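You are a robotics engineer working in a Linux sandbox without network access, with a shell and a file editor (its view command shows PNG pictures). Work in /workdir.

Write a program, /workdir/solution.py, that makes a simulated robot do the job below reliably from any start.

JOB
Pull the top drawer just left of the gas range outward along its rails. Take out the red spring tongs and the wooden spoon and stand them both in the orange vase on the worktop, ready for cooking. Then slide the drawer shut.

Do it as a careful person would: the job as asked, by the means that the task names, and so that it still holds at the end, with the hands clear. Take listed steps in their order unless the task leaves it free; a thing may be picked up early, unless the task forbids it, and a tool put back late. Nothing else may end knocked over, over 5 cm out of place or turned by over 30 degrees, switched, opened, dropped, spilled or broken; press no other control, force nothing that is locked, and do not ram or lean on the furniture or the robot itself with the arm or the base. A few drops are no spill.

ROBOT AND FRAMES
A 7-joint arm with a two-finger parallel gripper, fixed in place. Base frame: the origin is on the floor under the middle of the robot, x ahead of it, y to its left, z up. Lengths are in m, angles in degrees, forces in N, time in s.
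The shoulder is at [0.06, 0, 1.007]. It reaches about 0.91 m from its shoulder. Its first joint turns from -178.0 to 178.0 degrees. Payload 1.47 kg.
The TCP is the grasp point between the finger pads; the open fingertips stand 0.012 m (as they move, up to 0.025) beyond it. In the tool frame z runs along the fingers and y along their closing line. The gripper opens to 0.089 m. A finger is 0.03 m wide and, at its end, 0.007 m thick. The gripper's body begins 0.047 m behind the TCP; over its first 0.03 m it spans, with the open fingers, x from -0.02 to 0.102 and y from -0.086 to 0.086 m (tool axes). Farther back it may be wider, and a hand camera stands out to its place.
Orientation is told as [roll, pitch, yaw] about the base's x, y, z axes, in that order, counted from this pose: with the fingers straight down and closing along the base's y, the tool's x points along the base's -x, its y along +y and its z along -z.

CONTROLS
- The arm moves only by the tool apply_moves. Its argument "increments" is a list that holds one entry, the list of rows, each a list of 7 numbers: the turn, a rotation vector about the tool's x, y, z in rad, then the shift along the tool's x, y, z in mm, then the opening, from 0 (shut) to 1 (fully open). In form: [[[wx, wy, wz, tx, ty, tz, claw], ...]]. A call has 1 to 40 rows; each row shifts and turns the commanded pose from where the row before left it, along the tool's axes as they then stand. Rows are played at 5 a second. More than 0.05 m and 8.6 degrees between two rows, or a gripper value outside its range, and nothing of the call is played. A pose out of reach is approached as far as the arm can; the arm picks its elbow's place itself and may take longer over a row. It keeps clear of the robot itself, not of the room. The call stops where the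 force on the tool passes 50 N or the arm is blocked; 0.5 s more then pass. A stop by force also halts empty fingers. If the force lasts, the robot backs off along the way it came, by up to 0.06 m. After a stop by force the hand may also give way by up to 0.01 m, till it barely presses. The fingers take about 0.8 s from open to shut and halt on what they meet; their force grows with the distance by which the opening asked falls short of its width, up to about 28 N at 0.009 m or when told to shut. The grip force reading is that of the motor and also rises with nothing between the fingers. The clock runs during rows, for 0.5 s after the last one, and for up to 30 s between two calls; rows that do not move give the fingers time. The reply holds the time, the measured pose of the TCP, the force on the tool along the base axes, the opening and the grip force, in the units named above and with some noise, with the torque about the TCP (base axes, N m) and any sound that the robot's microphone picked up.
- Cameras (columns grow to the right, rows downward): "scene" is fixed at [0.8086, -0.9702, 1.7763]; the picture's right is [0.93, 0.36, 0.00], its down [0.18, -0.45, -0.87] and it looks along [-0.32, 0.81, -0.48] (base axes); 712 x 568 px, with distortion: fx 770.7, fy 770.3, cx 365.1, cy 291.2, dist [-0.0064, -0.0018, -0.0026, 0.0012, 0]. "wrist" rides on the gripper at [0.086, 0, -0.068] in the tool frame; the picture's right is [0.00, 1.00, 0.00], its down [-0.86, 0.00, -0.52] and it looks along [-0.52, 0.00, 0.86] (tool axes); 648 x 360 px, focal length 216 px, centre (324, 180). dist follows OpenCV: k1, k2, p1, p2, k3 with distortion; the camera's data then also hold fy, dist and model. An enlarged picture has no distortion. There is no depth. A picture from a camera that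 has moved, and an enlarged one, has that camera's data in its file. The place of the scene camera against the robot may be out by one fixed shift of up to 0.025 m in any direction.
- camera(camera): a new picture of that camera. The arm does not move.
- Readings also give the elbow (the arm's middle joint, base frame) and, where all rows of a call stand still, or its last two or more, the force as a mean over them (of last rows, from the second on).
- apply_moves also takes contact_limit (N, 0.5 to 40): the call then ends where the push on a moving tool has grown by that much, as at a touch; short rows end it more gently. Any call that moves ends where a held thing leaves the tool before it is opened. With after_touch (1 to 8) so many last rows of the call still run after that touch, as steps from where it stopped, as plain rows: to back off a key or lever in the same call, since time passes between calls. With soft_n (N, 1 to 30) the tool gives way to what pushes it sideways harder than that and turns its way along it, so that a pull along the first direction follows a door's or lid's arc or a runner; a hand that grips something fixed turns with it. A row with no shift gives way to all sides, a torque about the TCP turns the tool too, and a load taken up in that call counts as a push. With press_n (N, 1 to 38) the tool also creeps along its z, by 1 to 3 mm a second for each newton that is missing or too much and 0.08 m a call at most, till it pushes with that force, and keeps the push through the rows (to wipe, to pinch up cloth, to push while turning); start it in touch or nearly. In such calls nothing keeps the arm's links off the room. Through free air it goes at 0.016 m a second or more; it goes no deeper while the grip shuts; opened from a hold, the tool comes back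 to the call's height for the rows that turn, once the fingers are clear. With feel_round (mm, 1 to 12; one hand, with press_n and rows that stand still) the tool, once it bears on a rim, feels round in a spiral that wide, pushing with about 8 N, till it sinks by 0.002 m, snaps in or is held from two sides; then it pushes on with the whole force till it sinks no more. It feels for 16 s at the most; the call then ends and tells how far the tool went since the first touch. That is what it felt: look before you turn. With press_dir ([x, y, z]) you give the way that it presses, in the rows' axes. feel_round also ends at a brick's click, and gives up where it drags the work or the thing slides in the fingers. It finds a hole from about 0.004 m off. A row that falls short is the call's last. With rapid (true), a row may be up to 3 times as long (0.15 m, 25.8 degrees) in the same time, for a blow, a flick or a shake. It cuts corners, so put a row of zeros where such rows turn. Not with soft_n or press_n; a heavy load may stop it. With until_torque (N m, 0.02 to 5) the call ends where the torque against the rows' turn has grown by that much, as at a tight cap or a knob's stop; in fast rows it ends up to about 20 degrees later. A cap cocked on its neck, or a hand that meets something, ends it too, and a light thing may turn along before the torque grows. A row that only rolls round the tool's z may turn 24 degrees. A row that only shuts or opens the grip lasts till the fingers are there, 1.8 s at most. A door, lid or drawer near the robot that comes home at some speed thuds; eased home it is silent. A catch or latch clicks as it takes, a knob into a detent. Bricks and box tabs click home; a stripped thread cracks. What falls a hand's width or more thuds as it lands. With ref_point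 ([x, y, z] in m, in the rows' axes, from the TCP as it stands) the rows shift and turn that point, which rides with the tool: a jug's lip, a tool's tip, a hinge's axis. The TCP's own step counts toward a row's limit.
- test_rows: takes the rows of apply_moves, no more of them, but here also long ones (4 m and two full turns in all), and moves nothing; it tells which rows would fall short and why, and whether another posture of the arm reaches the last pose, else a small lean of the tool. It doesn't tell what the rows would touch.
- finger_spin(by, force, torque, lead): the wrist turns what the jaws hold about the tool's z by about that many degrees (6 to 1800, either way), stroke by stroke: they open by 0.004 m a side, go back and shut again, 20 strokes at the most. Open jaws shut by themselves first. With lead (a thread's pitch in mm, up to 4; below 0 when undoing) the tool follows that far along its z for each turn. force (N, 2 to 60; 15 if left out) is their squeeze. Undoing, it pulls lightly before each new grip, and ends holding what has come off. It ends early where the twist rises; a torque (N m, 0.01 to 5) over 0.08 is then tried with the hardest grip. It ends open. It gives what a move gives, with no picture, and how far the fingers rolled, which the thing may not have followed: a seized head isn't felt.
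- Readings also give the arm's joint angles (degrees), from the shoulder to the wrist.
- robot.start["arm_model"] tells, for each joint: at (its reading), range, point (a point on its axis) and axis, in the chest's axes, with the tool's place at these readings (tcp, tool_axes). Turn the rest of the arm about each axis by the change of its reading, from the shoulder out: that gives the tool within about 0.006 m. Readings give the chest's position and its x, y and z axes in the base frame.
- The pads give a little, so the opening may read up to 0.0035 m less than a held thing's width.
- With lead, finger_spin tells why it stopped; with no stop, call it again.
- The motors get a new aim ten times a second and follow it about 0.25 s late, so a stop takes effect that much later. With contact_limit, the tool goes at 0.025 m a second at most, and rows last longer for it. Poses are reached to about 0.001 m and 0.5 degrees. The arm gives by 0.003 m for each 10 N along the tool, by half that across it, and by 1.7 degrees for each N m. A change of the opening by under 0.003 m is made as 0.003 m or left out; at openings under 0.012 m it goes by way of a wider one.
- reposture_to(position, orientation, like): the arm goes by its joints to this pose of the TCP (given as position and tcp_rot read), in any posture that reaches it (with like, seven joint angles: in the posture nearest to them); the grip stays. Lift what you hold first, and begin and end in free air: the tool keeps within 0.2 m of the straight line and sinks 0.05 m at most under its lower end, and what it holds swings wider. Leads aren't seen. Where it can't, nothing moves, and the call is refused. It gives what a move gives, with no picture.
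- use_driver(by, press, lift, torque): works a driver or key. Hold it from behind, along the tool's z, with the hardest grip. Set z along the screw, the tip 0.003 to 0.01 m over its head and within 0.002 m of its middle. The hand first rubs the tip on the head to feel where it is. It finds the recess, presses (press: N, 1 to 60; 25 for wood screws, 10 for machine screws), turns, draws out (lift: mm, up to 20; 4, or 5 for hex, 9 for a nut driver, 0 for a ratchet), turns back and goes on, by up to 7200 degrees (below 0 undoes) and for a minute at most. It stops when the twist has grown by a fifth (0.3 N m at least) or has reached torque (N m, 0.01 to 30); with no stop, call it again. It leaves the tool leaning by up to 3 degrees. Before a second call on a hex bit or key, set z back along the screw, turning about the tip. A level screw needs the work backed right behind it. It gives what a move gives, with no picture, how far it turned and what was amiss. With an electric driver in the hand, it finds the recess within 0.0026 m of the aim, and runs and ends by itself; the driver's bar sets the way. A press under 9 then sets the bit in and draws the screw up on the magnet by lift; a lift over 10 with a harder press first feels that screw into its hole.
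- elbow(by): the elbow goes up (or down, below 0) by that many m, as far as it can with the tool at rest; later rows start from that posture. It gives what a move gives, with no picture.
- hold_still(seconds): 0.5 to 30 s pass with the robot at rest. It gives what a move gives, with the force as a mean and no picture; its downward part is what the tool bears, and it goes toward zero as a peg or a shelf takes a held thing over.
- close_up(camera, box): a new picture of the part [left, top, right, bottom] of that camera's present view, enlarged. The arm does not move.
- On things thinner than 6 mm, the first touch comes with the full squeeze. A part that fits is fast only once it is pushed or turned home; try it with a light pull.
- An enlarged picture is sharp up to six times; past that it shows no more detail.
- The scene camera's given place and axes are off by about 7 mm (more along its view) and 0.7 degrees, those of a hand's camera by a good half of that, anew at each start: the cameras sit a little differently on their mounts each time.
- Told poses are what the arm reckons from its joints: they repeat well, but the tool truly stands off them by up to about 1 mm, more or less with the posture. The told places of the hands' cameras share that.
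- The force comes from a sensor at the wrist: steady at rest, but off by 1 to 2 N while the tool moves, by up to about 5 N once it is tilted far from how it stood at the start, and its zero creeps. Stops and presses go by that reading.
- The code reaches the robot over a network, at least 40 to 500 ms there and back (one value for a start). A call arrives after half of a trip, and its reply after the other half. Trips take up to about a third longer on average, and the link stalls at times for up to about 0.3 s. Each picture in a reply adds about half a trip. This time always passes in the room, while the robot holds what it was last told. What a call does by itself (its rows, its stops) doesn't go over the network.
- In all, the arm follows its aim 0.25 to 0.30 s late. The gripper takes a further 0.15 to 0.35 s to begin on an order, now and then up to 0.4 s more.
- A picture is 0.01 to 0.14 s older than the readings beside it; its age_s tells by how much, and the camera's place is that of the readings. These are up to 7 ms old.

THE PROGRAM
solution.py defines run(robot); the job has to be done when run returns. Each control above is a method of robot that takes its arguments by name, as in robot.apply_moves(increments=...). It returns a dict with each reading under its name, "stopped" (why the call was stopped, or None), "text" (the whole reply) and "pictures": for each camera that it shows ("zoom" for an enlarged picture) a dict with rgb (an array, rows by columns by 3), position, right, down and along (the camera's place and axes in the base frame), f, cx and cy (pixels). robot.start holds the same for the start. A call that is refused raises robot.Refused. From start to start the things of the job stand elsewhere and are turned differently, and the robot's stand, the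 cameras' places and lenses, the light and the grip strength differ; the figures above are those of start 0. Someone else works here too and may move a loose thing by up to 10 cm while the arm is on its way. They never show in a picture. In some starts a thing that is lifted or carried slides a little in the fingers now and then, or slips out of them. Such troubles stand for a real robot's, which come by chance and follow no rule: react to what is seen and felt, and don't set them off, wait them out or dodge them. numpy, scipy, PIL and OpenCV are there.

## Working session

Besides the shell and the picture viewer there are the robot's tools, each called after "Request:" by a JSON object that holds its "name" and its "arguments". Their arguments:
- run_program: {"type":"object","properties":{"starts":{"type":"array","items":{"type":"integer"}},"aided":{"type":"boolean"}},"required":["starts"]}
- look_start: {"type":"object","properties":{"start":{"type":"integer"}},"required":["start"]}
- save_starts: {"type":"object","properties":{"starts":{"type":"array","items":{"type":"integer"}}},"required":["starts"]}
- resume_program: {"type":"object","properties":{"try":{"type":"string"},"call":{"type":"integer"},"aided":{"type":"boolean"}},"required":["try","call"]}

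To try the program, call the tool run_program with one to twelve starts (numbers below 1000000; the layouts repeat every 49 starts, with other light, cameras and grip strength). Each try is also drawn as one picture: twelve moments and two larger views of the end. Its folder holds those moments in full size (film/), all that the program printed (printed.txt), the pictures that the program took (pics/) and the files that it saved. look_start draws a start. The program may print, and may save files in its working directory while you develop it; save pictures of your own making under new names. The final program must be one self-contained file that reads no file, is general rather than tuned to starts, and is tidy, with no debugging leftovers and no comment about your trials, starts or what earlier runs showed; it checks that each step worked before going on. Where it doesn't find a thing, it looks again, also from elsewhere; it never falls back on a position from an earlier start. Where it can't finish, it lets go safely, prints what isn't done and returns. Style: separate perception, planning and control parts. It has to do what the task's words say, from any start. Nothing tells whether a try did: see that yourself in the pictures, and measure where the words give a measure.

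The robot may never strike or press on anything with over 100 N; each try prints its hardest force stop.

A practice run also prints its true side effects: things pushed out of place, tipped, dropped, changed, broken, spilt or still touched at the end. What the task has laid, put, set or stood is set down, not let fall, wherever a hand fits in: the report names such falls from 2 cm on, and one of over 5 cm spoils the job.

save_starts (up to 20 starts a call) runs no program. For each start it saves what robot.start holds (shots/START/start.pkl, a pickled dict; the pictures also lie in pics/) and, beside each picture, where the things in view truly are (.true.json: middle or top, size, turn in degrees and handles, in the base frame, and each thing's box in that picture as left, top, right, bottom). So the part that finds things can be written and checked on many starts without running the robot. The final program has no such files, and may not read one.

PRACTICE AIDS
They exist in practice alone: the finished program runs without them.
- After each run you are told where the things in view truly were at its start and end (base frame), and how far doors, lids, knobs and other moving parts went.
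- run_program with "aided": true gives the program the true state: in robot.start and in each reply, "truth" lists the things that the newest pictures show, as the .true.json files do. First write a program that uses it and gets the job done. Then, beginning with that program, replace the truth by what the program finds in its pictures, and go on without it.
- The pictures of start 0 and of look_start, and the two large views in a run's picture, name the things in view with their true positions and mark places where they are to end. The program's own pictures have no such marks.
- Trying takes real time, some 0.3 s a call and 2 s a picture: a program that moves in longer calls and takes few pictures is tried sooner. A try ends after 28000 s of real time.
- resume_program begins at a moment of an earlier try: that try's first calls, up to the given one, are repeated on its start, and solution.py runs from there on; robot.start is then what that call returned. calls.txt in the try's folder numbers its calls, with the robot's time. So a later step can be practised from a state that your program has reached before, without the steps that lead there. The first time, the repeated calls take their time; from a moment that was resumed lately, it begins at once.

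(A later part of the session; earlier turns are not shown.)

```bash
cd /workdir && cat src/00_head.py src/10_geometry.py src/20_models.py src/30_view.py
```

```text
from itertools import product
from typing import NamedTuple

import cv2
import numpy as np
from scipy import ndimage, optimize
from scipy.spatial.transform import Rotation


# ======================================================================
# Geometry
# ======================================================================

UP = np.array([0.0, 0.0, 1.0])
FINGERS_DOWN = np.diag([-1.0, 1.0, -1.0])


class Trouble(Exception):
    """A step of the job could not be done."""


def unit(vector):
    vector = np.asarray(vector, float)
    return vector / np.linalg.norm(vector, axis=-1, keepdims=True)


def turn(rotation_vector):
    return Rotation.from_rotvec(rotation_vector).as_matrix()


def turn_between(first, second):
    """Rotation vector, in base axes, that carries one set of axes into the other."""
    return Rotation.from_matrix(second @ first.T).as_rotvec()


def heading(angle):
    return np.array([np.cos(angle), np.sin(angle), 0.0])


def tool_axes(z, x):
    """Axes with the fingers along z and the camera side as near to x as can be."""
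    z = unit(z)
    x = unit(np.asarray(x, float) - z * (z @ x))
    return np.column_stack([x, np.cross(z, x), z])


class Pose(NamedTuple):
    p: np.ndarray
    R: np.ndarray

    def shifted(self, shift):
        return Pose(self.p + shift, self.R)

    def backed(self, distance):
        return Pose(self.p - distance * self.R[:, 2], self.R)

    def to_base(self, points):
        return np.asarray(points) @ self.R.T + self.p

    def to_local(self, points):
        return (np.asarray(points) - self.p) @ self.R


def between(first, second, count):
    """Evenly spaced poses after the first, up to and including the second."""
    shares = np.arange(1, count + 1) / count
    turns = turn(shares[:, None] * turn_between(first.R, second.R))
    return [Pose(first.p + share * (second.p - first.p), rotation @ first.R)
            for share, rotation in zip(shares, turns)]


def subdivide(poses, step=0.03, angle=8.0):
    """The same path with no step longer than the given shift and turn."""
    path = [poses[0]]
    for first, second in zip(poses, poses[1:]):
        length = np.linalg.norm(second.p - first.p) / step
        swing = np.degrees(np.linalg.norm(turn_between(first.R, second.R))) / angle
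        path += between(first, second, int(max(1, np.ceil(max(length, swing) - 1e-6))))
    return path


def beads(start, end, radius, spacing=0.9):
    """Spheres, as rows of x, y, z and radius, that fill a rod."""
    start, end = np.asarray(start, float), np.asarray(end, float)
    count = int(np.ceil(np.linalg.norm(end - start) / (spacing * radius))) + 1
    return np.column_stack([np.linspace(start, end, count), np.full(count, radius)])


def box_gaps(points, boxes):
    """Signed distance from each point to the nearest box; boxes are (low, high) corners."""
    boxes = np.asarray(boxes, np.float32)
    nearest = np.full(points.shape[:-1], np.inf, np.float32)
    axes = [np.ascontiguousarray(points[..., i], np.float32) for i in range(3)]
    for low, high in boxes:
        x, y, z = (np.maximum(low[i] - axes[i], axes[i] - high[i]) for i in range(3))
        inside = np.minimum(np.maximum(np.maximum(x, y), z), 0)
        outside = np.sqrt(np.maximum(x, 0) ** 2 + np.maximum(y, 0) ** 2 + np.maximum(z, 0) ** 2)
        np.minimum(nearest, inside + outside, out=nearest)
    return nearest


def sphere_gaps(points, others, radii):
    """Distance from each point to the nearest of the other spheres."""
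    points, others = points.astype(np.float32), others.astype(np.float32)
    squares = ((points ** 2).sum(-1)[..., :, None] + (others ** 2).sum(-1)[..., None, :]
               - 2 * points @ np.swapaxes(others, -1, -2))
    return (np.sqrt(np.maximum(squares, 0)) - radii.astype(np.float32)).min(-1)


# ======================================================================
# Models of the robot and the kitchen
# ======================================================================

FULL_OPENING = 0.089
CAMERA_PLACE = np.array([0.086, 0.0, -0.068])

# Shapes of the links, from the shoulder, with all joints at zero.
LINK_SHAPES = [
    beads((0, 0, -0.23), (0, 0, -0.11), 0.058),
    beads((0, 0, -0.06), (0, 0, 0), 0.058),
    np.vstack([beads((0, 0.07, 0), (0, 0.07, 0.12), 0.055), beads((0, 0.02, 0.14), (0, 0, 0.17), 0.055)]),
    beads((0.01, 0.01, 0.22), (0.052, 0.02, 0.293), 0.057),
    np.vstack([beads((0.052, -0.06, 0.293), (-0.025, -0.05, 0.37), 0.053),
               beads((-0.025, -0.02, 0.40), (-0.025, 0, 0.46), 0.050)]),
    np.vstack([beads((-0.025, 0, 0.49), (-0.025, -0.02, 0.53), 0.044),
               beads((-0.025, -0.045, 0.56), (-0.025, -0.055, 0.635), 0.044)]),
    np.vstack([beads((-0.025, 0, 0.635), (-0.06, 0, 0.645), 0.046),
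               beads((-0.101, 0, 0.625), (-0.101, 0, 0.71), 0.044)]),
]
STAND_BOXES = [((-0.145, -0.125, 0.69), (0.158, 0.211, 0.742)), ((-0.09, -0.09, 0.0), (0.09, 0.09, 0.70))]
ARM_COLUMN = np.array([0.06, 0.0, 0.066])
MAST = np.vstack([beads((-0.094, 0.17, 0.75), (-0.094, 0.17, 1.48), 0.034),
                  beads((-0.085, 0.115, 1.525), (-0.065, 0.215, 1.525), 0.06)])


def fingertip_reach(width):
    """How far the fingertips stand beyond the TCP at this opening."""
    return np.sqrt(0.055 ** 2 - (width / 2 - 0.009) ** 2) - 0.0295


def hand_shape(width):
    """The gripper and its camera as spheres in the tool frame."""
    half, tip = width / 2, fingertip_reach(width)
    swing = np.arcsin((half - 0.009) / 0.055) + np.radians(21)
    parts = [beads((0, -0.026, -0.072), (0, 0.026, -0.072), 0.029),
             beads((0, -0.017, -0.10), (0, 0.017, -0.10), 0.038),
             beads((0, -0.008, -0.135), (0, 0.008, -0.135), 0.042),
             beads((-0.041, 0, -0.088), (-0.041, 0, -0.104), 0.023),
             beads((0.045, 0, -0.108), (0.075, 0, -0.086), 0.011, 1.5),
             [[0.091, 0, -0.077, 0.022], [0, -0.052, -0.163, 0.013]]]
    for side in (-1, 1):
        for x in (-0.01, 0.01):
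            parts.append(beads((x, side * (half + 0.0035), tip - 0.005),
                               (x, side * (half + 0.007), tip - 0.034), 0.005, 2.0))
        parts.append([[0, side * (half + 0.012), tip - 0.045, 0.012],
                      [0, side * (half + 0.024), tip - 0.060, 0.011],
                      [0, side * (0.035 + 0.0515 * np.sin(swing)), 0.0515 * np.cos(swing) - 0.091, 0.010]])
    return np.vstack(parts)


class Arm:
    """Kinematics; every method takes many postures at once, in radians."""

    def __init__(self, start):
        model = start["arm_model"]
        chest = Pose(np.array(start["chest position"]), np.array(start["chest axes"]).T)
        self.limits = np.radians(model["range"])
        self._define(chest.to_base(model["point"]), unit(np.array(model["axis"]) @ chest.R.T),
                     Pose(chest.to_base(model["tcp"]), chest.R @ np.array(model["tool_axes"]).T))
        upright = -np.radians(model["at"])[None]
        points, axes, tcp, frame = self._chain(upright)[:4]
        self._define(points[0], axes[0], Pose(tcp[0], frame[0]))
        self.shoulder = self.points[0]
        self.radii = np.concatenate([shape[:, 3] for shape in LINK_SHAPES])
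        self.link_of = np.concatenate([np.full(len(shape), i) for i, shape in enumerate(LINK_SHAPES)])

    def _define(self, points, axes, tool):
        self.points, self.axes, self.tool = points, axes, tool
        self.cross = np.array([np.cross(np.eye(3), axis) for axis in axes])
        self.cross2 = self.cross @ self.cross

    def _chain(self, q):
        rotation, shift = np.broadcast_to(np.eye(3), (len(q), 3, 3)), np.zeros((len(q), 3))
        points, axes, links = [], [], []
        sines, versines = np.sin(q)[..., None, None], 1 - np.cos(q)[..., None, None]
        for i in range(7):
            links.append((rotation, shift))
            points.append(rotation @ self.points[i] + shift)
            axes.append(rotation @ self.axes[i])
            rotation = rotation @ (np.eye(3) + sines[:, i] * self.cross[i] + versines[:, i] * self.cross2[i])
            shift = points[i] - rotation @ self.points[i]
        return np.stack(points, 1), np.stack(axes, 1), rotation @ self.tool.p + shift, rotation @ self.tool.R, links

    def tool_at(self, q):
        return self._chain(np.atleast_2d(q))[2:4]

    def pose_at(self, q):
        tcp, frame = self.tool_at(q)
        return Pose(tcp[0], frame[0])

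    def shape_at(self, q):
        """Centres of the links' spheres, with the tool's position and axes."""
        _, _, tcp, frame, links = self._chain(q)
        centres = [(shape[:, :3] + self.shoulder) @ rotation.transpose(0, 2, 1) + shift[:, None]
                   for shape, (rotation, shift) in zip(LINK_SHAPES, links)]
        return np.concatenate(centres, 1), tcp, frame

    def margin(self, q):
        """Distance to the nearest joint limit."""
        return np.minimum(q - self.limits[:, 0], self.limits[:, 1] - q).min(-1)

    def solve(self, p, R, q, rounds, margin=0.0):
        """Least-motion inverse kinematics from the postures q; also tells which ones arrived."""
        q = np.array(q, float)
        for round_ in range(rounds + 1):
            points, axes, tcp, frame, _ = self._chain(q)
            twist = 0.5 * np.cross(frame, np.broadcast_to(R, frame.shape), axis=1).sum(2)
            facing = np.einsum("...ij,...ij->...", frame, R) > 1
            twist[~facing] = unit(twist[~facing] + 1e-6)
            error = np.concatenate([p - tcp, 0.3 * twist], 1)
            size = np.linalg.norm(error, axis=1)
            if round_ == rounds or size.max() < 2e-4:
                return q, size < 1.5e-3
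            jacobian = np.concatenate([np.cross(axes, tcp[:, None] - points), 0.3 * axes], 2)
            normal = jacobian.transpose(0, 2, 1) @ jacobian + 5e-5 * np.eye(6)
            change = (jacobian @ np.linalg.solve(normal, error[..., None]))[..., 0]
            change *= np.minimum(1, 0.5 / (np.abs(change).max(1, keepdims=True) + 1e-9))
            q = np.clip(q + change, self.limits[:, 0] + margin, self.limits[:, 1] - margin)

    def track(self, p, R, q):
        """The postures that the arm takes along tool paths p[path, step], and where it keeps up."""
        postures, kept = [], []
        for step in range(p.shape[1]):
            reached, arrived = self.solve(p[:, step], R[:, step], q, 3)
            kept.append(arrived & (np.abs(reached - q).max(1) < 0.45))
            postures.append(reached)
            q = reached
        return np.stack(postures, 1), np.stack(kept, 1)


# The kitchen's furniture is told in its own axes: u into the worktop, v to the left and z up,
# from the point on the floor under the middle of the shut drawer's handle.
WORKTOP_Z = 0.914
WORKTOP_EDGE_U = 0.008
WORKTOP_END_V = -0.213
BAR_Z, BAR_RADIUS, BAR_HALF = 0.788, 0.006, 0.096
FRONT_U, FRONT_TOP_Z, FRONT_HALF = (0.030, 0.049), 0.870, 0.212
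TRAY_U, TRAY_HALF, TRAY_FLOOR_Z, TRAY_TOP_Z = 0.064, 0.168, 0.732, 0.838
DRAWER_TRAVEL = 0.40

FURNITURE = [
    ((0.030, -0.22, 0.0), (0.70, 0.90, 0.70)),          # cupboards
    ((0.030, 0.185, 0.0), (0.70, 0.90, 0.89)),          # neighbouring drawer
    ((0.008, -0.215, 0.880), (0.70, 1.50, 0.914)),      # worktop
    ((-0.010, 0.14, 0.48), (0.04, 0.29, 0.70)),         # door handles
    ((-0.060, 0.31, 0.77), (0.20, 0.62, 0.945)),        # neighbouring handle and things laid over the edge
    ((-1.60, 0.80, 0.0), (0.70, 1.50, 0.96)),           # side run of cupboards
    ((-0.020, -1.00, 0.0), (0.70, -0.215, 0.955)),      # range
    ((-0.095, -1.00, 0.72), (0.0, -0.225, 0.82)),       # oven handle
    ((-0.060, -1.00, 0.82), (0.0, -0.28, 0.91)),        # burner knobs
    ((0.540, -1.00, 0.9), (0.70, -0.215, 1.22)),        # back guard of the range
    ((0.650, -1.00, 0.9), (0.90, 1.50, 2.4)),           # wall
    ((0.440, 0.40, 0.9), (0.66, 0.70, 1.21)),           # kettle's corner
    ((0.333, -0.22, 1.370), (0.70, 1.50, 2.4)),         # wall cupboards
    ((0.295, 0.18, 1.40), (0.34, 0.70, 1.65)),          # their handles
    ((0.110, -1.00, 1.455), (0.70, -0.20, 2.4)),        # hood
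]
DRAWER_PARTS = {
    "bar": [((-BAR_RADIUS, -BAR_HALF, BAR_Z - BAR_RADIUS), (BAR_RADIUS, BAR_HALF, BAR_Z + BAR_RADIUS))],
    "front": [((FRONT_U[0], -FRONT_HALF, 0.71), (FRONT_U[1], FRONT_HALF, FRONT_TOP_Z))],
    "walls": [((FRONT_U[1], -0.181, 0.72), (TRAY_U, 0.181, TRAY_TOP_Z)),
              ((FRONT_U[1], TRAY_HALF, 0.72), (0.58, 0.181, TRAY_TOP_Z)),
              ((FRONT_U[1], -0.181, 0.72), (0.58, -TRAY_HALF, TRAY_TOP_Z))],
    "floor": [((FRONT_U[1], -0.181, 0.715), (0.58, 0.181, TRAY_FLOOR_Z))],
}

VASE_HEIGHT = 0.171
VASE_TOP_Z = WORKTOP_Z + VASE_HEIGHT
VASE_PROFILE = np.array([(0.0, 0.036), (0.02, 0.051), (0.055, 0.0625), (0.085, 0.056), (0.11, 0.042),
                         (0.135, 0.031), (0.155, 0.036), (0.171, 0.044)])


class Kitchen:
    """Where the furniture stands, how far the drawer is out and what else is in the way."""

    def __init__(self, origin, angle):
        self.pull = 0.0
        self.vase = None
        self.loose = {}
        self.place(origin, angle)

    def place(self, origin, angle):
        self.angle = angle
        self.u, self.v = heading(angle), heading(angle + np.pi / 2)
        self.frame = Pose(np.array([origin[0], origin[1], 0.0]), np.column_stack([self.u, self.v, UP]))

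    def at(self, u, v, z):
        return self.frame.to_base([u, v, z])

    def vase_gaps(self, points):
        """Distance to the vase, taken as solid."""
        out = np.linalg.norm(points[..., :2] - self.vase[:2], axis=-1)
        height = points[..., 2] - WORKTOP_Z
        levels = np.linspace(0, VASE_HEIGHT, 10)
        radii = np.interp(levels, *VASE_PROFILE.T)
        gaps = np.hypot(np.maximum(out[..., None] - radii, 0), height[..., None] - levels).min(-1)
        return np.where(height < VASE_HEIGHT, np.minimum(gaps, out - np.interp(height, *VASE_PROFILE.T)), gaps)

    def gaps(self, points, pull=None, ignore=()):
        """Distance from points[posture, sphere] to the nearest thing that is not to be touched."""
        local = self.frame.to_local(points)
        gaps = box_gaps(local, FURNITURE)
        local[..., 0] += np.reshape(self.pull if pull is None else pull, (-1, 1))
        boxes = [box for name, part in DRAWER_PARTS.items() if name not in ignore for box in part]
        gaps = np.minimum(gaps, box_gaps(local, boxes))
        if self.vase is not None and "vase" not in ignore:
            near = np.linalg.norm(points[..., :2] - self.vase[:2], axis=-1) < 0.25
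            gaps[near] = np.minimum(gaps[near], self.vase_gaps(points[near]))
        for name, spheres in self.loose.items():
            if name not in ignore:
                gaps = np.minimum(gaps, sphere_gaps(points, spheres[:, :3], spheres[:, 3]))
        return gaps


# ======================================================================
# Perception: pictures
# ======================================================================

class View:
    """A picture with its camera."""

    def __init__(self, picture, width=None):
        self.rgb = np.asarray(picture["rgb"])
        axes = np.column_stack([picture["right"], picture["down"], picture["along"]])
        self.camera = Pose(np.array(picture["position"], float), Rotation.from_matrix(axes).as_matrix())
        self.focal = np.array([picture["f"], picture.get("fy", picture["f"])], float)
        self.centre = np.array([picture["cx"], picture["cy"]], float) - 0.5
        self.dist = np.array(picture.get("dist", np.zeros(5)), float)
        self.size = np.array(self.rgb.shape[1::-1])
        self.open = np.ones(self.rgb.shape[:2], bool) if width is None else open_pixels(width)

    def project(self, points):
        """Pixels of the points; those behind the camera land far outside the picture."""
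        local = self.camera.to_local(points)
        flat = local[..., :2] / np.maximum(local[..., 2:], 1e-4)
        if self.dist.any():
            k1, k2, p1, p2, k3 = self.dist
            x, y = np.moveaxis(np.clip(flat, -2, 2), -1, 0)
            square = x * x + y * y
            scale = 1 + square * (k1 + square * (k2 + square * k3))
            flat = np.stack([x * scale + 2 * p1 * x * y + p2 * (square + 2 * x * x),
                             y * scale + 2 * p2 * x * y + p1 * (square + 2 * y * y)], -1)
        return np.where(local[..., 2:] > 1e-3, flat * self.focal + self.centre, -1e4)

    def rays(self, pixels):
        flat = (np.asarray(pixels, float) - self.centre) / self.focal
        if self.dist.any():
            flat = cv2.undistortPoints(flat.reshape(-1, 1, 2), np.eye(3), self.dist).reshape(flat.shape)
        return unit(np.concatenate([flat, np.ones_like(flat[..., :1])], -1) @ self.camera.R.T)

    def on_level(self, pixels, z):
        """Where the pixels' rays meet a level plane."""
        rays = self.rays(pixels)
        return self.camera.p + rays * (z - self.camera.p[2]) / np.minimum(rays[..., 2:], -1e-3)

    def sample(self, image, points):
        """The image's values at the points, and which points the picture shows."""
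        pixels = self.project(points)
        shown = ((pixels >= 0) & (pixels <= self.size - 1)).all(-1)
        pixels = np.clip(pixels, 0, self.size - 1.001)
        x, y = np.moveaxis(pixels.astype(int), -1, 0)
        a, b = np.moveaxis(pixels % 1, -1, 0).reshape(2, *x.shape, *[1] * (image.ndim - 2))
        values = ((image[y, x] * (1 - a) + image[y, x + 1] * a) * (1 - b)
                  + (image[y + 1, x] * (1 - a) + image[y + 1, x + 1] * a) * b)
        return values, shown & self.open[y, x]


WRIST_AXES = np.array([[0.0, -0.856, -0.517], [1.0, 0.0, 0.0], [0.0, -0.517, 0.856]])
WRIST_FOCAL, WRIST_SIZE = 216.0, (648, 360)


def wrist_pixels(points):
    """Where points told in the tool frame lie in the hand camera's picture, and how deep."""
    local = (points - CAMERA_PLACE) @ WRIST_AXES
    depth = np.maximum(local[..., 2], 1e-4)
    return WRIST_FOCAL * local[..., :2] / depth[..., None] + np.array(WRIST_SIZE) / 2, depth


def open_pixels(width):
    """The part of the hand camera's picture that the gripper does not cover."""
    covered = np.zeros(WRIST_SIZE[::-1], np.uint8)
    half, tip = width / 2, fingertip_reach(width)
    for side in (-1, 1):
        for ys, zs in (((half - 0.003, half + 0.017), (tip + 0.005, tip - 0.045)),
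                       ((half - 0.003, half + 0.04), (tip - 0.033, tip - 0.07))):
            corners = np.array([(x, side * y, z) for x in (-0.017, 0.019) for y in ys for z in zs])
            cv2.fillConvexPoly(covered, cv2.convexHull(wrist_pixels(corners)[0].astype(np.int32)), 1)
    covered[-14:] = 1
    return covered == 0


def shown_share(pose, points, open_):
    """How many of the points the hand camera would show with the tool at this pose."""
    pixels = wrist_pixels(pose.to_local(points))[0]
    inside = ((pixels > 8) & (pixels < np.array(WRIST_SIZE) - 8)).all(1)
    x, y = pixels[inside].astype(int).T
    return open_[y, x].sum() / len(points)
```

```bash
cd /workdir && cat src/40_motion.py src/42_views.py src/45_drawer_plans.py src/60_control.py dev/spy.py dev/p5.py
```

```text
# ======================================================================
# Planning: clear postures and ways
# ======================================================================

ARM_CLEARANCE = 0.012
JOINT_MARGIN = np.radians(7)


class Motion:
    """Finds postures and ways that keep the arm, the hand and its load clear of everything."""

    def __init__(self, arm, kitchen):
        self.arm, self.kitchen = arm, kitchen
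        self.random = np.random.default_rng(0)

    def hand_gaps(self, p, R, shape, pull=None, ignore=()):
        """Clearance of a shape that rides with the tool, for each of the tool's poses."""
        points = shape[:, :3] @ R.transpose(0, 2, 1) + p[:, None]
        return (self.kitchen.gaps(points, pull, ignore) - shape[:, 3]).min(1)

    def path_gap(self, path, shape, pull=None, ignore=()):
        p, R = np.array([pose.p for pose in path]), np.array([pose.R for pose in path])
        return self.hand_gaps(p, R, shape, pull, ignore).min()

    def arm_gaps(self, q, shape, pull=None):
        """Clearance of the links from the room, and of the links and the hand from the robot itself."""
        arm = self.arm
        centres, p, R = arm.shape_at(q)
        link, radii = arm.link_of, arm.radii
        hand = shape[:, :3] @ R.transpose(0, 2, 1) + p[:, None]
        moving = link >= 2
        room = (self.kitchen.gaps(centres[:, moving], pull) - radii[moving]).min(1)
        points = np.concatenate([centres[:, moving], hand], 1)
        sizes = np.concatenate([radii[moving], shape[:, 3]])
        stand = np.minimum(box_gaps(points, STAND_BOXES), sphere_gaps(points, MAST[:, :3], MAST[:, 3]))
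        gaps = [room, (stand - sizes).min(1)]
        for outer, inner in ((link >= 3, link == 0), (link >= 5, link <= 2)):
            gaps.append((sphere_gaps(centres[:, outer], centres[:, inner], radii[inner]) - radii[outer]).min(1))
        gaps.append((sphere_gaps(hand, centres[:, link <= 4], radii[link <= 4]) - shape[:, 3]).min(1))
        gaps.append((sphere_gaps(hand, centres[:, link == 5], radii[link == 5]) - shape[:, 3]).min(1) + 0.02)
        return np.min(gaps, 0)

    def postures(self, p, R, count):
        """Several postures for each of the poses, with the index of the pose that each one reaches."""
        index = np.repeat(np.arange(len(p)), count)
        wrist = p - 0.25 * R[:, :, 2] - self.arm.shoulder
        seeds = self.random.uniform(-1, 1, (len(index), 7)) * [1.5, 0.8, 1.5, 0.5, 2.6, 1.2, 2.4]
        seeds += [0, 0, 0, 1.9, 0, 0.7, 0]
        seeds[:, 0] += np.arctan2(wrist[:, 1], wrist[:, 0])[index]
        seeds = np.clip(seeds, *self.arm.limits.T)
        q, arrived = self.arm.solve(p[index], R[index], seeds, 25, JOINT_MARGIN * 1.5)
        return q[arrived], index[arrived]

    def follow(self, q, p, R, shape, pull=None):
        """Postures along tool paths, and each step's clearance (negative where the arm cannot follow)."""
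        postures, kept = self.arm.track(p, R, q)
        kept = np.logical_and.accumulate(kept & (self.arm.margin(postures) > JOINT_MARGIN), 1)
        gaps = np.full(kept.shape, -1.0)
        if kept.any():
            pulls = None if pull is None else np.broadcast_to(pull, kept.shape)[kept]
            gaps[kept] = self.arm_gaps(postures[kept], shape, pulls)
        return postures, gaps

    def options(self, paths, shape, pull=None, count=16):
        """Ways for the arm to follow tool paths of equal length: path index, postures and clearances."""
        p = np.array([[pose.p for pose in path] for path in paths])
        R = np.array([[pose.R for pose in path] for path in paths])
        q, index = self.postures(p[:, 0], R[:, 0], count)
        if len(q) == 0:
            return index, np.zeros((0, p.shape[1], 7)), np.zeros((0, p.shape[1]))
        pulls = None if pull is None else np.broadcast_to(pull, p.shape[:2])[index]
        return (index, *self.follow(q, p[index], R[index], shape, pulls))

    def strain(self, postures, gaps):
        """A cost for tight clearances, joints near their limits and fast swings along a path."""
        swing = np.abs(np.diff(postures, axis=1, prepend=postures[:, :1])).max((1, 2))
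        return (40 * np.maximum(0.045 - gaps.min(1), 0)
                + 3 * np.maximum(0.45 - self.arm.margin(postures).min(1), 0)
                + 4 * np.maximum(swing - 0.2, 0)
                + 0.5 * np.maximum(np.abs(postures[..., 1]).max(1) - 1.0, 0))

    def free(self, q, shape, clearance):
        """Whether each posture is clear enough to pass through."""
        p, R = self.arm.tool_at(q)
        return (self.hand_gaps(p, R, shape) > clearance) & (self.arm_gaps(q, shape) > ARM_CLEARANCE)

    def route(self, start, goal, shape, clearance=0.02):
        """Corner postures of a clear way through the joints, or None."""
        ends = np.array([start, goal])
        end_gaps = self.hand_gaps(*self.arm.tool_at(ends), shape)
        end_arm_gaps = self.arm_gaps(ends, shape)

        def clear(first, second):
            q = np.linspace(first, second, int(np.abs(second - first).max() / 0.04) + 2)
            slack = 0.04 * np.abs(q[:, None] - ends).max(2) - 0.002
            hand_needs = np.minimum(clearance, (end_gaps + slack).min(1))
            arm_needs = np.minimum(ARM_CLEARANCE + 0.008, (end_arm_gaps + slack).min(1))
            for part in (slice(2, None, 5), slice(None)):
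                if len(q[part]) and not (
                        (self.hand_gaps(*self.arm.tool_at(q[part]), shape) > hand_needs[part]).all()
                        and (self.arm_gaps(q[part], shape) > arm_needs[part]).all()):
                    return False
            return True

        if clear(start, goal):
            return [start, goal]
        corners = self._grow_trees(start, goal, shape, clearance, clear)
        if corners is None:
            return None
        for _ in range(25):
            i, j = sorted(self.random.choice(len(corners) - 1, 2, replace=len(corners) < 3))
            first = corners[i] + self.random.random() * (corners[i + 1] - corners[i])
            second = corners[j] + self.random.random() * (corners[j + 1] - corners[j])
            if i < j and clear(first, second):
                corners = corners[:i + 1] + [first, second] + corners[j + 1:]
        way = [0]
        while way[-1] < len(corners) - 1:
            way.append(next(j for j in range(len(corners) - 1, way[-1], -1)
                            if j == way[-1] + 1 or clear(corners[way[-1]], corners[j])))
        return [corners[i] for i in way]

    def _grow_trees(self, start, goal, shape, clearance, clear):
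        """Joins two postures by growing a tree of clear moves from each."""
        low, high = (self.arm.limits + [JOINT_MARGIN, -JOINT_MARGIN]).T
        shares = self.random.random((900, 1))
        spread = np.linspace(0.25, 1.2, 900)[:, None]
        samples = np.clip(start + shares * (goal - start) + spread * self.random.normal(size=(900, 7)), low, high)
        samples = samples[self.free(samples, shape, clearance) & (self.arm.tool_at(samples)[0][:, 2] > 0.8)]
        trees = [[[start]], [[goal]]]
        for number, sample in enumerate(samples[:250]):
            side = number % 2
            branch = min(trees[side], key=lambda way: np.linalg.norm(way[-1] - sample))
            reach = sample - branch[-1]
            node = branch[-1] + reach * min(1, 0.8 / np.abs(reach).max())
            if not clear(branch[-1], node):
                continue
            trees[side].append(branch + [node])
            other = min(trees[1 - side], key=lambda way: np.linalg.norm(way[-1] - node))
            if clear(node, other[-1]):
                way = branch + [node] + other[::-1]
                return way[::-1] if side else way
        return None


def plan_view(motion, now, eyes, points, shape, width=FULL_OPENING):
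    """A way to a posture in which the hand camera shows the points from one of the places, or None."""
    aim = unit([-0.36, 0, 1])
    aim_axes, open_ = tool_axes(aim, [1, 0, 0]), open_pixels(width)
    poses, costs = [], []
    for rank, eye in enumerate(eyes):
        sight = tool_axes(points.mean(0) - eye, [1, 0.01, 0.02])
        for roll in np.radians(np.arange(0, 360, 30)):
            axes = sight @ turn(roll * UP) @ aim_axes.T
            pose = Pose(eye - axes @ CAMERA_PLACE, axes)
            if motion.path_gap([pose], shape) > 0.03:
                poses.append([pose])
                costs.append(8 * (1 - shown_share(pose, points, open_)) + 0.1 * rank)
    if not poses:
        return None
    index, postures, gaps = motion.options(poses, shape, count=8)
    if len(index) == 0:
        return None
    costs = (np.array(costs)[index] + motion.strain(postures, gaps)
             + 0.25 * np.linalg.norm(postures[:, 0] - now, axis=1))
    for k in [k for k in np.argsort(costs) if gaps[k, 0] > ARM_CLEARANCE + 0.008][:4]:
        way = motion.route(now, postures[k, 0], shape)
        if way:
            return way
    return None


# ======================================================================
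# Planning: the drawer
# ======================================================================

BAR_OPENING = 0.036
FRONT_OPENING = 0.046


class Slide(NamedTuple):
    """A grip on the drawer, the posture to approach it from and how far it slides the drawer."""
    posture: np.ndarray
    grip: Pose
    opening: float
    goal: float


def widest_pull(kitchen, spare):
    """How far the drawer can come out before it nears the robot's stand."""
    pulls = np.arange(0, DRAWER_TRAVEL, 0.002)
    board = [(FRONT_U[0], v, 0.73) for v in np.linspace(-FRONT_HALF, FRONT_HALF, 107)]
    bar = [(-BAR_RADIUS, v, BAR_Z) for v in np.linspace(-BAR_HALF, BAR_HALF, 20)]
    points = kitchen.frame.to_base(board + bar) - pulls[:, None, None] * kitchen.u
    column = np.linalg.norm(points[..., :2] - ARM_COLUMN[:2], axis=-1) - ARM_COLUMN[2]
    gaps = np.minimum(box_gaps(points, STAND_BOXES), column).min(1)
    return pulls[np.logical_and.accumulate(gaps > spare)].max(initial=0)


def bar_grips(kitchen):
    """Grips on the handle of the shut drawer: tilted over the bar, square to it or at a slant."""
    grips = []
    for tilt, side in product(np.radians([42, 55, 70]), (-1, 1)):
        square = tool_axes(np.sin(tilt) * kitchen.u - np.cos(tilt) * UP, side * kitchen.v)
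        for slant, along in ((0, -0.025), (0, 0.025), (20, 0), (-20, 0), (-40, 0)):
            place = kitchen.at(0, along, BAR_Z) - (0.009 if slant == 0 else 0.010) * square[:, 2]
            grips.append(Pose(place, square @ turn([0, np.radians(slant), 0])))
    return grips


def front_grips(kitchen):
    """Grips from above on the front board of the shut drawer."""
    return [Pose(kitchen.at(np.mean(FRONT_U), along, FRONT_TOP_Z - 0.002),
                 tool_axes(np.sin(lean) * kitchen.v - np.cos(lean) * UP, side * kitchen.v))
            for along in np.linspace(-0.16, 0.16, 5) for side in (-1, 1) for lean in np.radians([-25, 0, 25])]


def plan_slide(motion, now, grips, opening, goal, touched):
    """Among the grips, the one that slides the drawer farthest toward the goal, or None."""
    kitchen, shape = motion.kitchen, hand_shape(opening)
    start = kitchen.pull
    pulls = np.linspace(start, goal, int(np.ceil(abs(goal - start) / 0.02)) + 1)
    backs = [0.07, 0.045, 0.02]
    all_pulls = np.concatenate([np.full(len(backs), start), pulls])
    paths = [[grip.shifted(-start * kitchen.u).backed(back) for back in backs]
             + [grip.shifted(-pull * kitchen.u) for pull in pulls] for grip in grips]
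    index, postures, gaps = motion.options(paths, shape, all_pulls)
    hand = np.array([motion.hand_gaps(np.array([pose.p for pose in path]), np.array([pose.R for pose in path]),
                                      shape, all_pulls, touched) for path in paths])
    good = np.logical_and.accumulate((gaps > ARM_CLEARANCE) & (hand[index] > 0.001), 1)
    best = None
    for last in range(len(all_pulls) - 1, len(backs), -1):
        chosen = np.flatnonzero(good[:, last])
        if len(chosen) == 0:
            continue
        leaving = [[paths[i][last].backed(back) for back in backs[::-1]] for i in index[chosen]]
        out, out_gaps = motion.follow(postures[chosen, last], np.array([[pose.p for pose in way] for way in leaving]),
                                      np.array([[pose.R for pose in way] for way in leaving]), shape, all_pulls[last])
        costs = (motion.strain(np.concatenate([postures[chosen, :last + 1], out], 1),
                               np.concatenate([gaps[chosen, :last + 1], out_gaps], 1))
                 + 0.1 * np.linalg.norm(postures[chosen, 0] - now, axis=1)
                 + 12 * abs(all_pulls[last] - goal) + 1e3 * (out_gaps.min(1) < ARM_CLEARANCE))
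        k = int(np.argmin(costs))
        if costs[k] < 1e3 and (best is None or costs[k] < best[0]):
            best = costs[k], Slide(postures[chosen[k], 0], paths[index[chosen[k]]][len(backs)], opening, all_pulls[last])


# ======================================================================
# Control
# ======================================================================

class Hand:
    """Moves the robot and keeps its latest readings."""

    def __init__(self, robot, arm):
        self.robot, self.arm = robot, arm
        self._note(robot.start)
        self.claw = float(np.clip(self.width / FULL_OPENING, 0, 1))

    def _note(self, reply):
        turned = Rotation.from_euler("xyz", reply["tcp_rot"], degrees=True).as_matrix()
        self.pose = Pose(np.array(reply["position"], float), turned @ FINGERS_DOWN)
        self.q = np.radians(reply["joint angles"])
        self.force = np.array(reply["force"], float)
        self.torque = np.array(reply["torque"], float)
        self.width = float(reply["grip_width"])
        self.squeeze = float(reply["grasp_force"])
        self.stopped = reply["stopped"]
        return not self.stopped

    def _play(self, rows, **options):
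        for first in range(0, len(rows), 40):
            if not self._note(self.robot.apply_moves(increments=[rows[first:first + 40]], **options)):
                return False
        return True

    def glide(self, poses, step=0.03, angle=7.0, **options):
        """Straight moves of the tool through the poses; False if something stopped them."""
        path = subdivide([self.pose, *poses], step, angle)
        rows = [[*map(float, first.R.T @ turn_between(first.R, second.R)),
                 *map(float, 1000 * first.to_local(second.p)), self.claw]
                for first, second in zip(path, path[1:])]
        return self._play(rows, **options)

    def shift(self, shift, **options):
        return self.glide([self.pose.shifted(shift)], **options)

    def set_width(self, width):
        self.claw = float(np.clip(width / FULL_OPENING, 0, 1))
        return self._play([[0.0] * 6 + [self.claw]])

    def rest(self, seconds=0.5):
        self._note(self.robot.hold_still(seconds=seconds))

    def swing(self, corners):
        """Moves by the joints through the corner postures, in hops that stay near a straight line."""
        return all(self._hop(first, second) for first, second in zip(corners, corners[1:]))

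    def _hop(self, first, second, depth=0):
        places = self.arm.tool_at(np.linspace(first, second, 11))[0]
        bulge = np.linalg.norm(places - np.linspace(places[0], places[-1], 11), axis=1).max()
        sink = min(places[0, 2], places[-1, 2]) - places[:, 2].min()
        if bulge < 0.08 and sink < 0.025 and np.abs(second - first).max() < 1.6:
            goal = self.arm.pose_at(second)
            angles = Rotation.from_matrix(goal.R @ FINGERS_DOWN).as_euler("xyz", degrees=True)
            try:
                return self._note(self.robot.reposture_to(
                    position=goal.p.tolist(), orientation=angles.tolist(), like=np.degrees(second).tolist()))
            except self.robot.Refused as refusal:
                self.stopped = str(refusal)
                if depth >= 3:
                    return False
        middle = (first + second) / 2
        return self._hop(first, middle, depth + 1) and self._hop(middle, second, depth + 1)

    def look(self, camera="wrist"):
        picture = self.robot.camera(camera=camera)["pictures"][camera]
        return View(picture, self.width if camera == "wrist" else None)



import pickle as _pickle, time as _time
_LOG=[]
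def log(*a): _LOG.append(' '.join(str(x) for x in a))
class Spy:
    """dev only: logs every call"""
    def __init__(s,robot):
        s._r=robot; s.start=robot.start; s.Refused=robot.Refused; s.log=[('start',{},robot.start)]; s.truth={}; s._t(robot.start); s.n=0; s.cpu=_time.process_time()
    def _t(s,rep):
        for t in rep.get('truth',[]) or []: s.truth[t['name']]=t
    def __getattr__(s,name):
        f=getattr(s._r,name)
        def g(**kw):
            cpu=_time.process_time()-s.cpu
            try: rep=f(**kw)
            except s.Refused as e:
                log('  REFUSED',name,e,np.round(kw.get('like',[]),0)); raise
            s.cpu=_time.process_time()
            s.n+=1; s._t(rep); s.log.append((name,kw,rep))
            if 'position' in rep and name not in('camera','close_up'):
                log('  #%d %s t%.0f'%(s.n,name[:5],rep['t']),'cpu%.0f'%cpu if cpu>2 else '',rep['position'],'F',rep['force'],'w',rep['grip_width'],'q',np.round(rep['joint angles']).astype(int).tolist(),('dq%.0f'%np.abs(np.array(kw['like'])-rep['joint angles']).max()) if 'like' in kw else '',{k:v for k,v in kw.items() if k in('contact_limit','soft_n')} or '','STOP '+rep['stopped'][:110] if rep['stopped'] else '',[l for l in rep['text'].split('\n') if 'sound' in l or 'heard' in l] or '')
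            return rep
        return g
    def save(s):
        _pickle.dump(s.log,open('log.pkl','wb')); open('calls.log','w').write('\n'.join(_LOG)+'\n')

def do_slide(hand,motion,plan):
    k=motion.kitchen; sh=hand_shape(plan.opening)
    hand.set_width(plan.opening)
    way=motion.route(hand.q,plan.posture,sh)
    assert hand.swing(way)
    log('TAG pregrip'); hand.look()
    hand.glide([plan.grip],step=0.01)
    hand.set_width(0); p0=hand.pose.p; s0=k.pull
    ok=hand.shift(-(plan.goal-s0)*k.u,step=0.012); F=hand.force@k.u
    k.pull=s0+(p0-hand.pose.p)@k.u-0.004
    hand.set_width(plan.opening)
    hand.glide([hand.pose.backed(0.07)])
    print('F%.0f'%F,end=' ')
    return ok
def view(hand,m,eyes,pts,tag):
    k=m.kitchen
    way=plan_view(m,hand.q,[k.at(*e) for e in eyes],k.frame.to_base(pts),hand_shape(.089))
    if way and hand.swing(way): log('TAG',tag); hand.look()
    else: print('noview',tag)
def run(robot):
    robot=Spy(robot)
    try:
        arm=Arm(robot.start); hand=Hand(robot,arm)
        dr=robot.truth['pan cabinet right drawer']; H=np.array(dr['handles'][0]); u=-unit(dr['axis'])
        k=Kitchen(H,np.arctan2(u[1],u[0])); k.vase=np.array(robot.truth['vase']['centre']); m=Motion(arm,k)
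        V=k.frame.to_local(k.vase)
        view(hand,m,[(.03,0,1.25),(.03,-.08,1.25),(.03,0.08,1.25)],[(0,-.2,.914),(0,.25,.914),(.35,-.2,.914),(0,0,.914)],'corner')
        GOAL=min(0.39,widest_pull(k,0.006))
        plan=plan_slide(m,hand.q,bar_grips(k),BAR_OPENING,GOAL,('bar',)); print('bar %.2f'%plan.goal,end=' ')
        ok=do_slide(hand,m,plan)
        if ok and k.pull<GOAL-0.015:
            plan=plan_slide(m,hand.q,front_grips(k),FRONT_OPENING,GOAL,('front',)); print('front',plan and round(plan.goal,2),end=' ')
            if plan: ok=do_slide(hand,m,plan)
        print('PULL %.3f of %.3f'%(k.pull,GOAL),ok)
        hand.set_width(0.089); d=k.pull
        view(hand,m,[(-d/2+0.02,v,z) for z in (1.04,1.09) for v in (0,-.04,.04)],[(u,v,.735) for u in (0.07-d,0.03) for v in (-.16,0,.16)],'top')
        view(hand,m,[(max(-0.16,0.03-d),v,z) for z in (0.94,0.97) for v in (0,-.05,.05)],[(u,v,.735) for u in (-0.05,0.2) for v in (-.16,0,.16)],'deep')
        hand.look('scene')
    finally: robot.save()
```

```bash
cd /workdir && ls runs/010_start0 runs/010_start0/pics && cat runs/010_start0/calls.log && cat dev/survey.py dev/mont.py dev/tri.py layouts.py && cat shots/0/pics/*scene*.true.json | head -c 2500
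```

```text
runs/010_start0:
calls.log
calls.txt
film
film.png
log.pkl
pics
printed.txt
solution.py

runs/010_start0/pics:
000_scene.json
000_scene.png
000_wrist.json
000_wrist.png
002_wrist.json
002_wrist.png
007_wrist.json
007_wrist.png
019_wrist.json
019_wrist.png
026_wrist.json
026_wrist.png
027_scene.json
027_scene.png
  #1 repos t3  [0.5934, 0.1028, 1.1564] F [0.2, -0.2, 0.1] w 0.0888 q [28, 4, -28, 87, 24, 79, -94] dq6   
TAG corner
  #3 apply t6  [0.5934, 0.1026, 1.1567] F [0.1, -0.1, 0.2] w 0.0355 q [28, 4, -28, 87, 24, 79, -94]    
  #4 repos t8  [0.5396, 0.0125, 0.8299] F [0.2, -0.2, 0.1] w 0.0355 q [7, 37, -32, 105, 61, 91, -65] dq1   
  #5 repos t9  [0.5433, 0.0606, 0.8095] F [0.1, -0.4, 0.3] w 0.0355 q [-3, 42, -19, 110, 76, 95, -51] dq2   
TAG pregrip
  #7 apply t12  [0.5467, 0.1291, 0.7914] F [0.1, -0.2, 0.3] w 0.0355 q [2, 42, -15, 113, 82, 88, -52]    
  #8 apply t13  [0.547, 0.1283, 0.7917] F [0.2, -0.3, 0.5] w 0.012 q [2, 42, -15, 113, 82, 88, -52]    
  #9 apply t20  [0.2908, -0.1278, 0.7922] F [11.9, 3.3, 5.7] w 0.012 q [-24, 42, -36, 123, 45, 106, -80]    
  #10 apply t22  [0.2904, -0.1281, 0.7922] F [0.1, -0.3, 0.2] w 0.0355 q [-25, 42, -36, 123, 45, 106, -80]    
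  #11 apply t24  [0.2812, -0.1973, 0.8091] F [0.0, -0.2, 0.3] w 0.0355 q [-32, 46, -36, 111, 40, 113, -79]    
  #12 apply t25  [0.2813, -0.1969, 0.8092] F [0.0, -0.2, 0.2] w 0.0888 q [-32, 46, -36, 111, 40, 113, -79]    
  #13 repos t27  [0.3819, -0.1863, 0.9506] F [0.1, -0.2, 0.0] w 0.0888 q [-17, 26, -42, 105, 42, 116, -101] dq1   
  #14 repos t29  [0.4973, -0.0419, 0.9904] F [-0.2, -0.2, -0.3] w 0.0888 q [-10, 7, -6, 105, 21, 87, -143] dq1   
TAG top
  #16 repos t31  [0.579, -0.1805, 0.9709] F [-0.2, 0.0, -0.2] w 0.0888 q [4, 10, -20, 107, -11, 57, -133] dq1   
  #17 repos t32  [0.6843, -0.1775, 1.0281] F [-0.1, 0.1, 0.1] w 0.0888 q [18, 13, -32, 110, -45, 25, -121] dq2   
  #18 repos t34  [0.7144, -0.0334, 1.032] F [0.4, 0.1, 0.2] w 0.0888 q [34, 16, -47, 112, -80, -6, -109] dq3   
  #19 repos t36  [0.5962, 0.0938, 0.9634] F [0.1, 0.0, 0.3] w 0.0888 q [47, 18, -60, 114, -111, -38, -100] dq3   
  #20 repos t37  [0.5135, 0.1018, 0.9222] F [0.1, -0.2, 0.3] w 0.0888 q [54, 19, -66, 119, -121, -48, -96] dq3   
TAG deep
import sys,glob,pickle,numpy as np,json,os
sys.path.insert(0,'/workdir')
from layouts import *
def survey():
    out={}
    for r in sorted(glob.glob('/workdir/runs/*/log.pkl')):
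        run=r.split('/')[-2]
        if not 8<=int(run[:3])<=14: continue
        s=int(run.split('start')[1]); L=pickle.load(open(r,'rb')); H,u,v,V,_=layout(s%49); T={}
        for c in L:
            tr={t['name']:t for t in c[2].get('truth',[])}
            if 'pan cabinet right drawer' in tr and c[0]=='camera':
                now=tr['pan cabinet right drawer']['now']; T['pull']=now
                for n in ('tongs','wooden spoon','turner'):
                    if n in tr:
                        t=tr[n]; p=np.array(t['centre'])-H
                        T[n]=(round(p@u+now,3),round(p@v,3),round((t['yaw']-np.degrees(np.arctan2(u[1],u[0]))+90)%360-90))
        out[s]=T
    return out
if __name__=='__main__':
    S=survey(); json.dump(S,open('/workdir/dev/survey.json','w'))
    for s in sorted(S): print(s,*[f'{k[:5]} '+(str(tuple(float(x) for x in v)) if k!='pull' else str(v)) for k,v in S[s].items()])
import sys,glob
from PIL import Image, ImageDraw
def mont(files,out,cols=3,size=None):
    ims=[Image.open(f).convert('RGB') for f in files]
    w,h=size or ims[0].size
    W=Image.new('RGB',(cols*w,((len(ims)+cols-1)//cols)*h))
    for i,(im,f) in enumerate(zip(ims,files)):
        im=im.copy(); 
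        sc=min(w/im.width,h/im.height); im=im.resize((int(im.width*sc),int(im.height*sc)))
        ImageDraw.Draw(im).text((2,2),'/'.join(f.split('/')[-3::2]),fill=(0,255,0))
        W.paste(im,((i%cols)*w,(i//cols)*h))
    W.save(out)
if __name__=='__main__':
    mont(sys.argv[3:],sys.argv[1],int(sys.argv[2]))
import json,numpy as np,sys
sys.path.insert(0,'/workdir')
from layouts import layout
def cam(path): return {k:(np.array(v) if isinstance(v,list) else v) for k,v in json.load(open(path)).items()}
def ray(c,x,y):
    d=c['along']+c['right']*(x-c['cx'])/c['f']+c['down']*(y-c['cy'])/c.get('fy',c['f']); return d/np.linalg.norm(d)
def tri(obs):
    A=np.zeros((3,3));b=np.zeros(3)
    for c,x,y in obs:
        d=ray(c,x,y);M=np.eye(3)-np.outer(d,d);A+=M;b+=M@c['position']
    p=np.linalg.solve(A,b); return p,max(np.linalg.norm(np.cross(p-c['position'],ray(c,x,y))) for c,x,y in obs)
def onplane(c,x,y,n,p0):
    d=ray(c,x,y); return c['position']+d*((p0-c['position'])@n)/(d@n)
import pickle,json,numpy as np
def layout(s):
    th={}
    for c in ('scene','wrist'):
        for t in json.load(open(f'/workdir/shots/{s}/pics/000_{c}.true.json'))['things']: th[t['name']]=t
    dr=th['pan cabinet right drawer']
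    H=np.array(dr['handles'][0]); u=-np.array(dr['axis']); u/=np.linalg.norm(u); v=np.cross([0,0,1],u)
    return H,u,v,np.array(th['vase']['centre']),th
def start(s): return pickle.load(open(f'/workdir/shots/{s}/start.pkl','rb'))
if __name__=='__main__':
  for s in range(49):
    H,u,v,V,th=layout(s)
    k=lambda p:np.round([(p-H)@u,(p-H)@v],3)
    print(s,'yaw',round(np.degrees(np.arctan2(u[1],u[0]))),'base',k(np.zeros(3)),'shoulder',k(np.array([.06,0,0])),'vase',k(V),'dist',round(np.hypot(V[0]-.06,V[1]),2),'cam',k(start(s)['pictures']['scene']['position']))
{"time_s": 0.0, "things": [{"name": "pan cabinet right drawer", "centre": [0.711, 0.292, 0.77], "handles": [[0.554, 0.135, 0.788]], "moves": "slides", "axis": [-0.71, -0.71, 0.0], "now": 0.0, "shut_open": [0.0, 0.4], "box": [412, 371, 516, 543]}, {"name": "vase", "centre": [0.597, 0.504, 1.0], "size": [0.125, 0.125, 0.171], "yaw": -133.0, "tilt": 0, "foot_top_z": [0.914, 1.085], "box": [489, 236, 548, 324]}]}
```

View /workdir/start0/pics/000_scene.png

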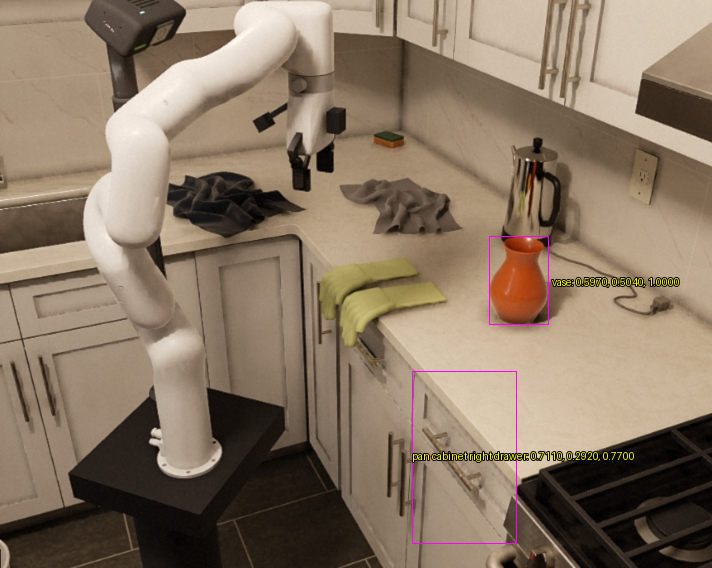

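```bash
cd /workdir && mkdir -p /tmp/v && python dev/mont.py /tmp/v/a.png 3 $(for s in 0 1 3 4; do ls runs/010_start$s/pics/*wrist.png | sed -n 1,3p; done)
```

```text
(no output)
```

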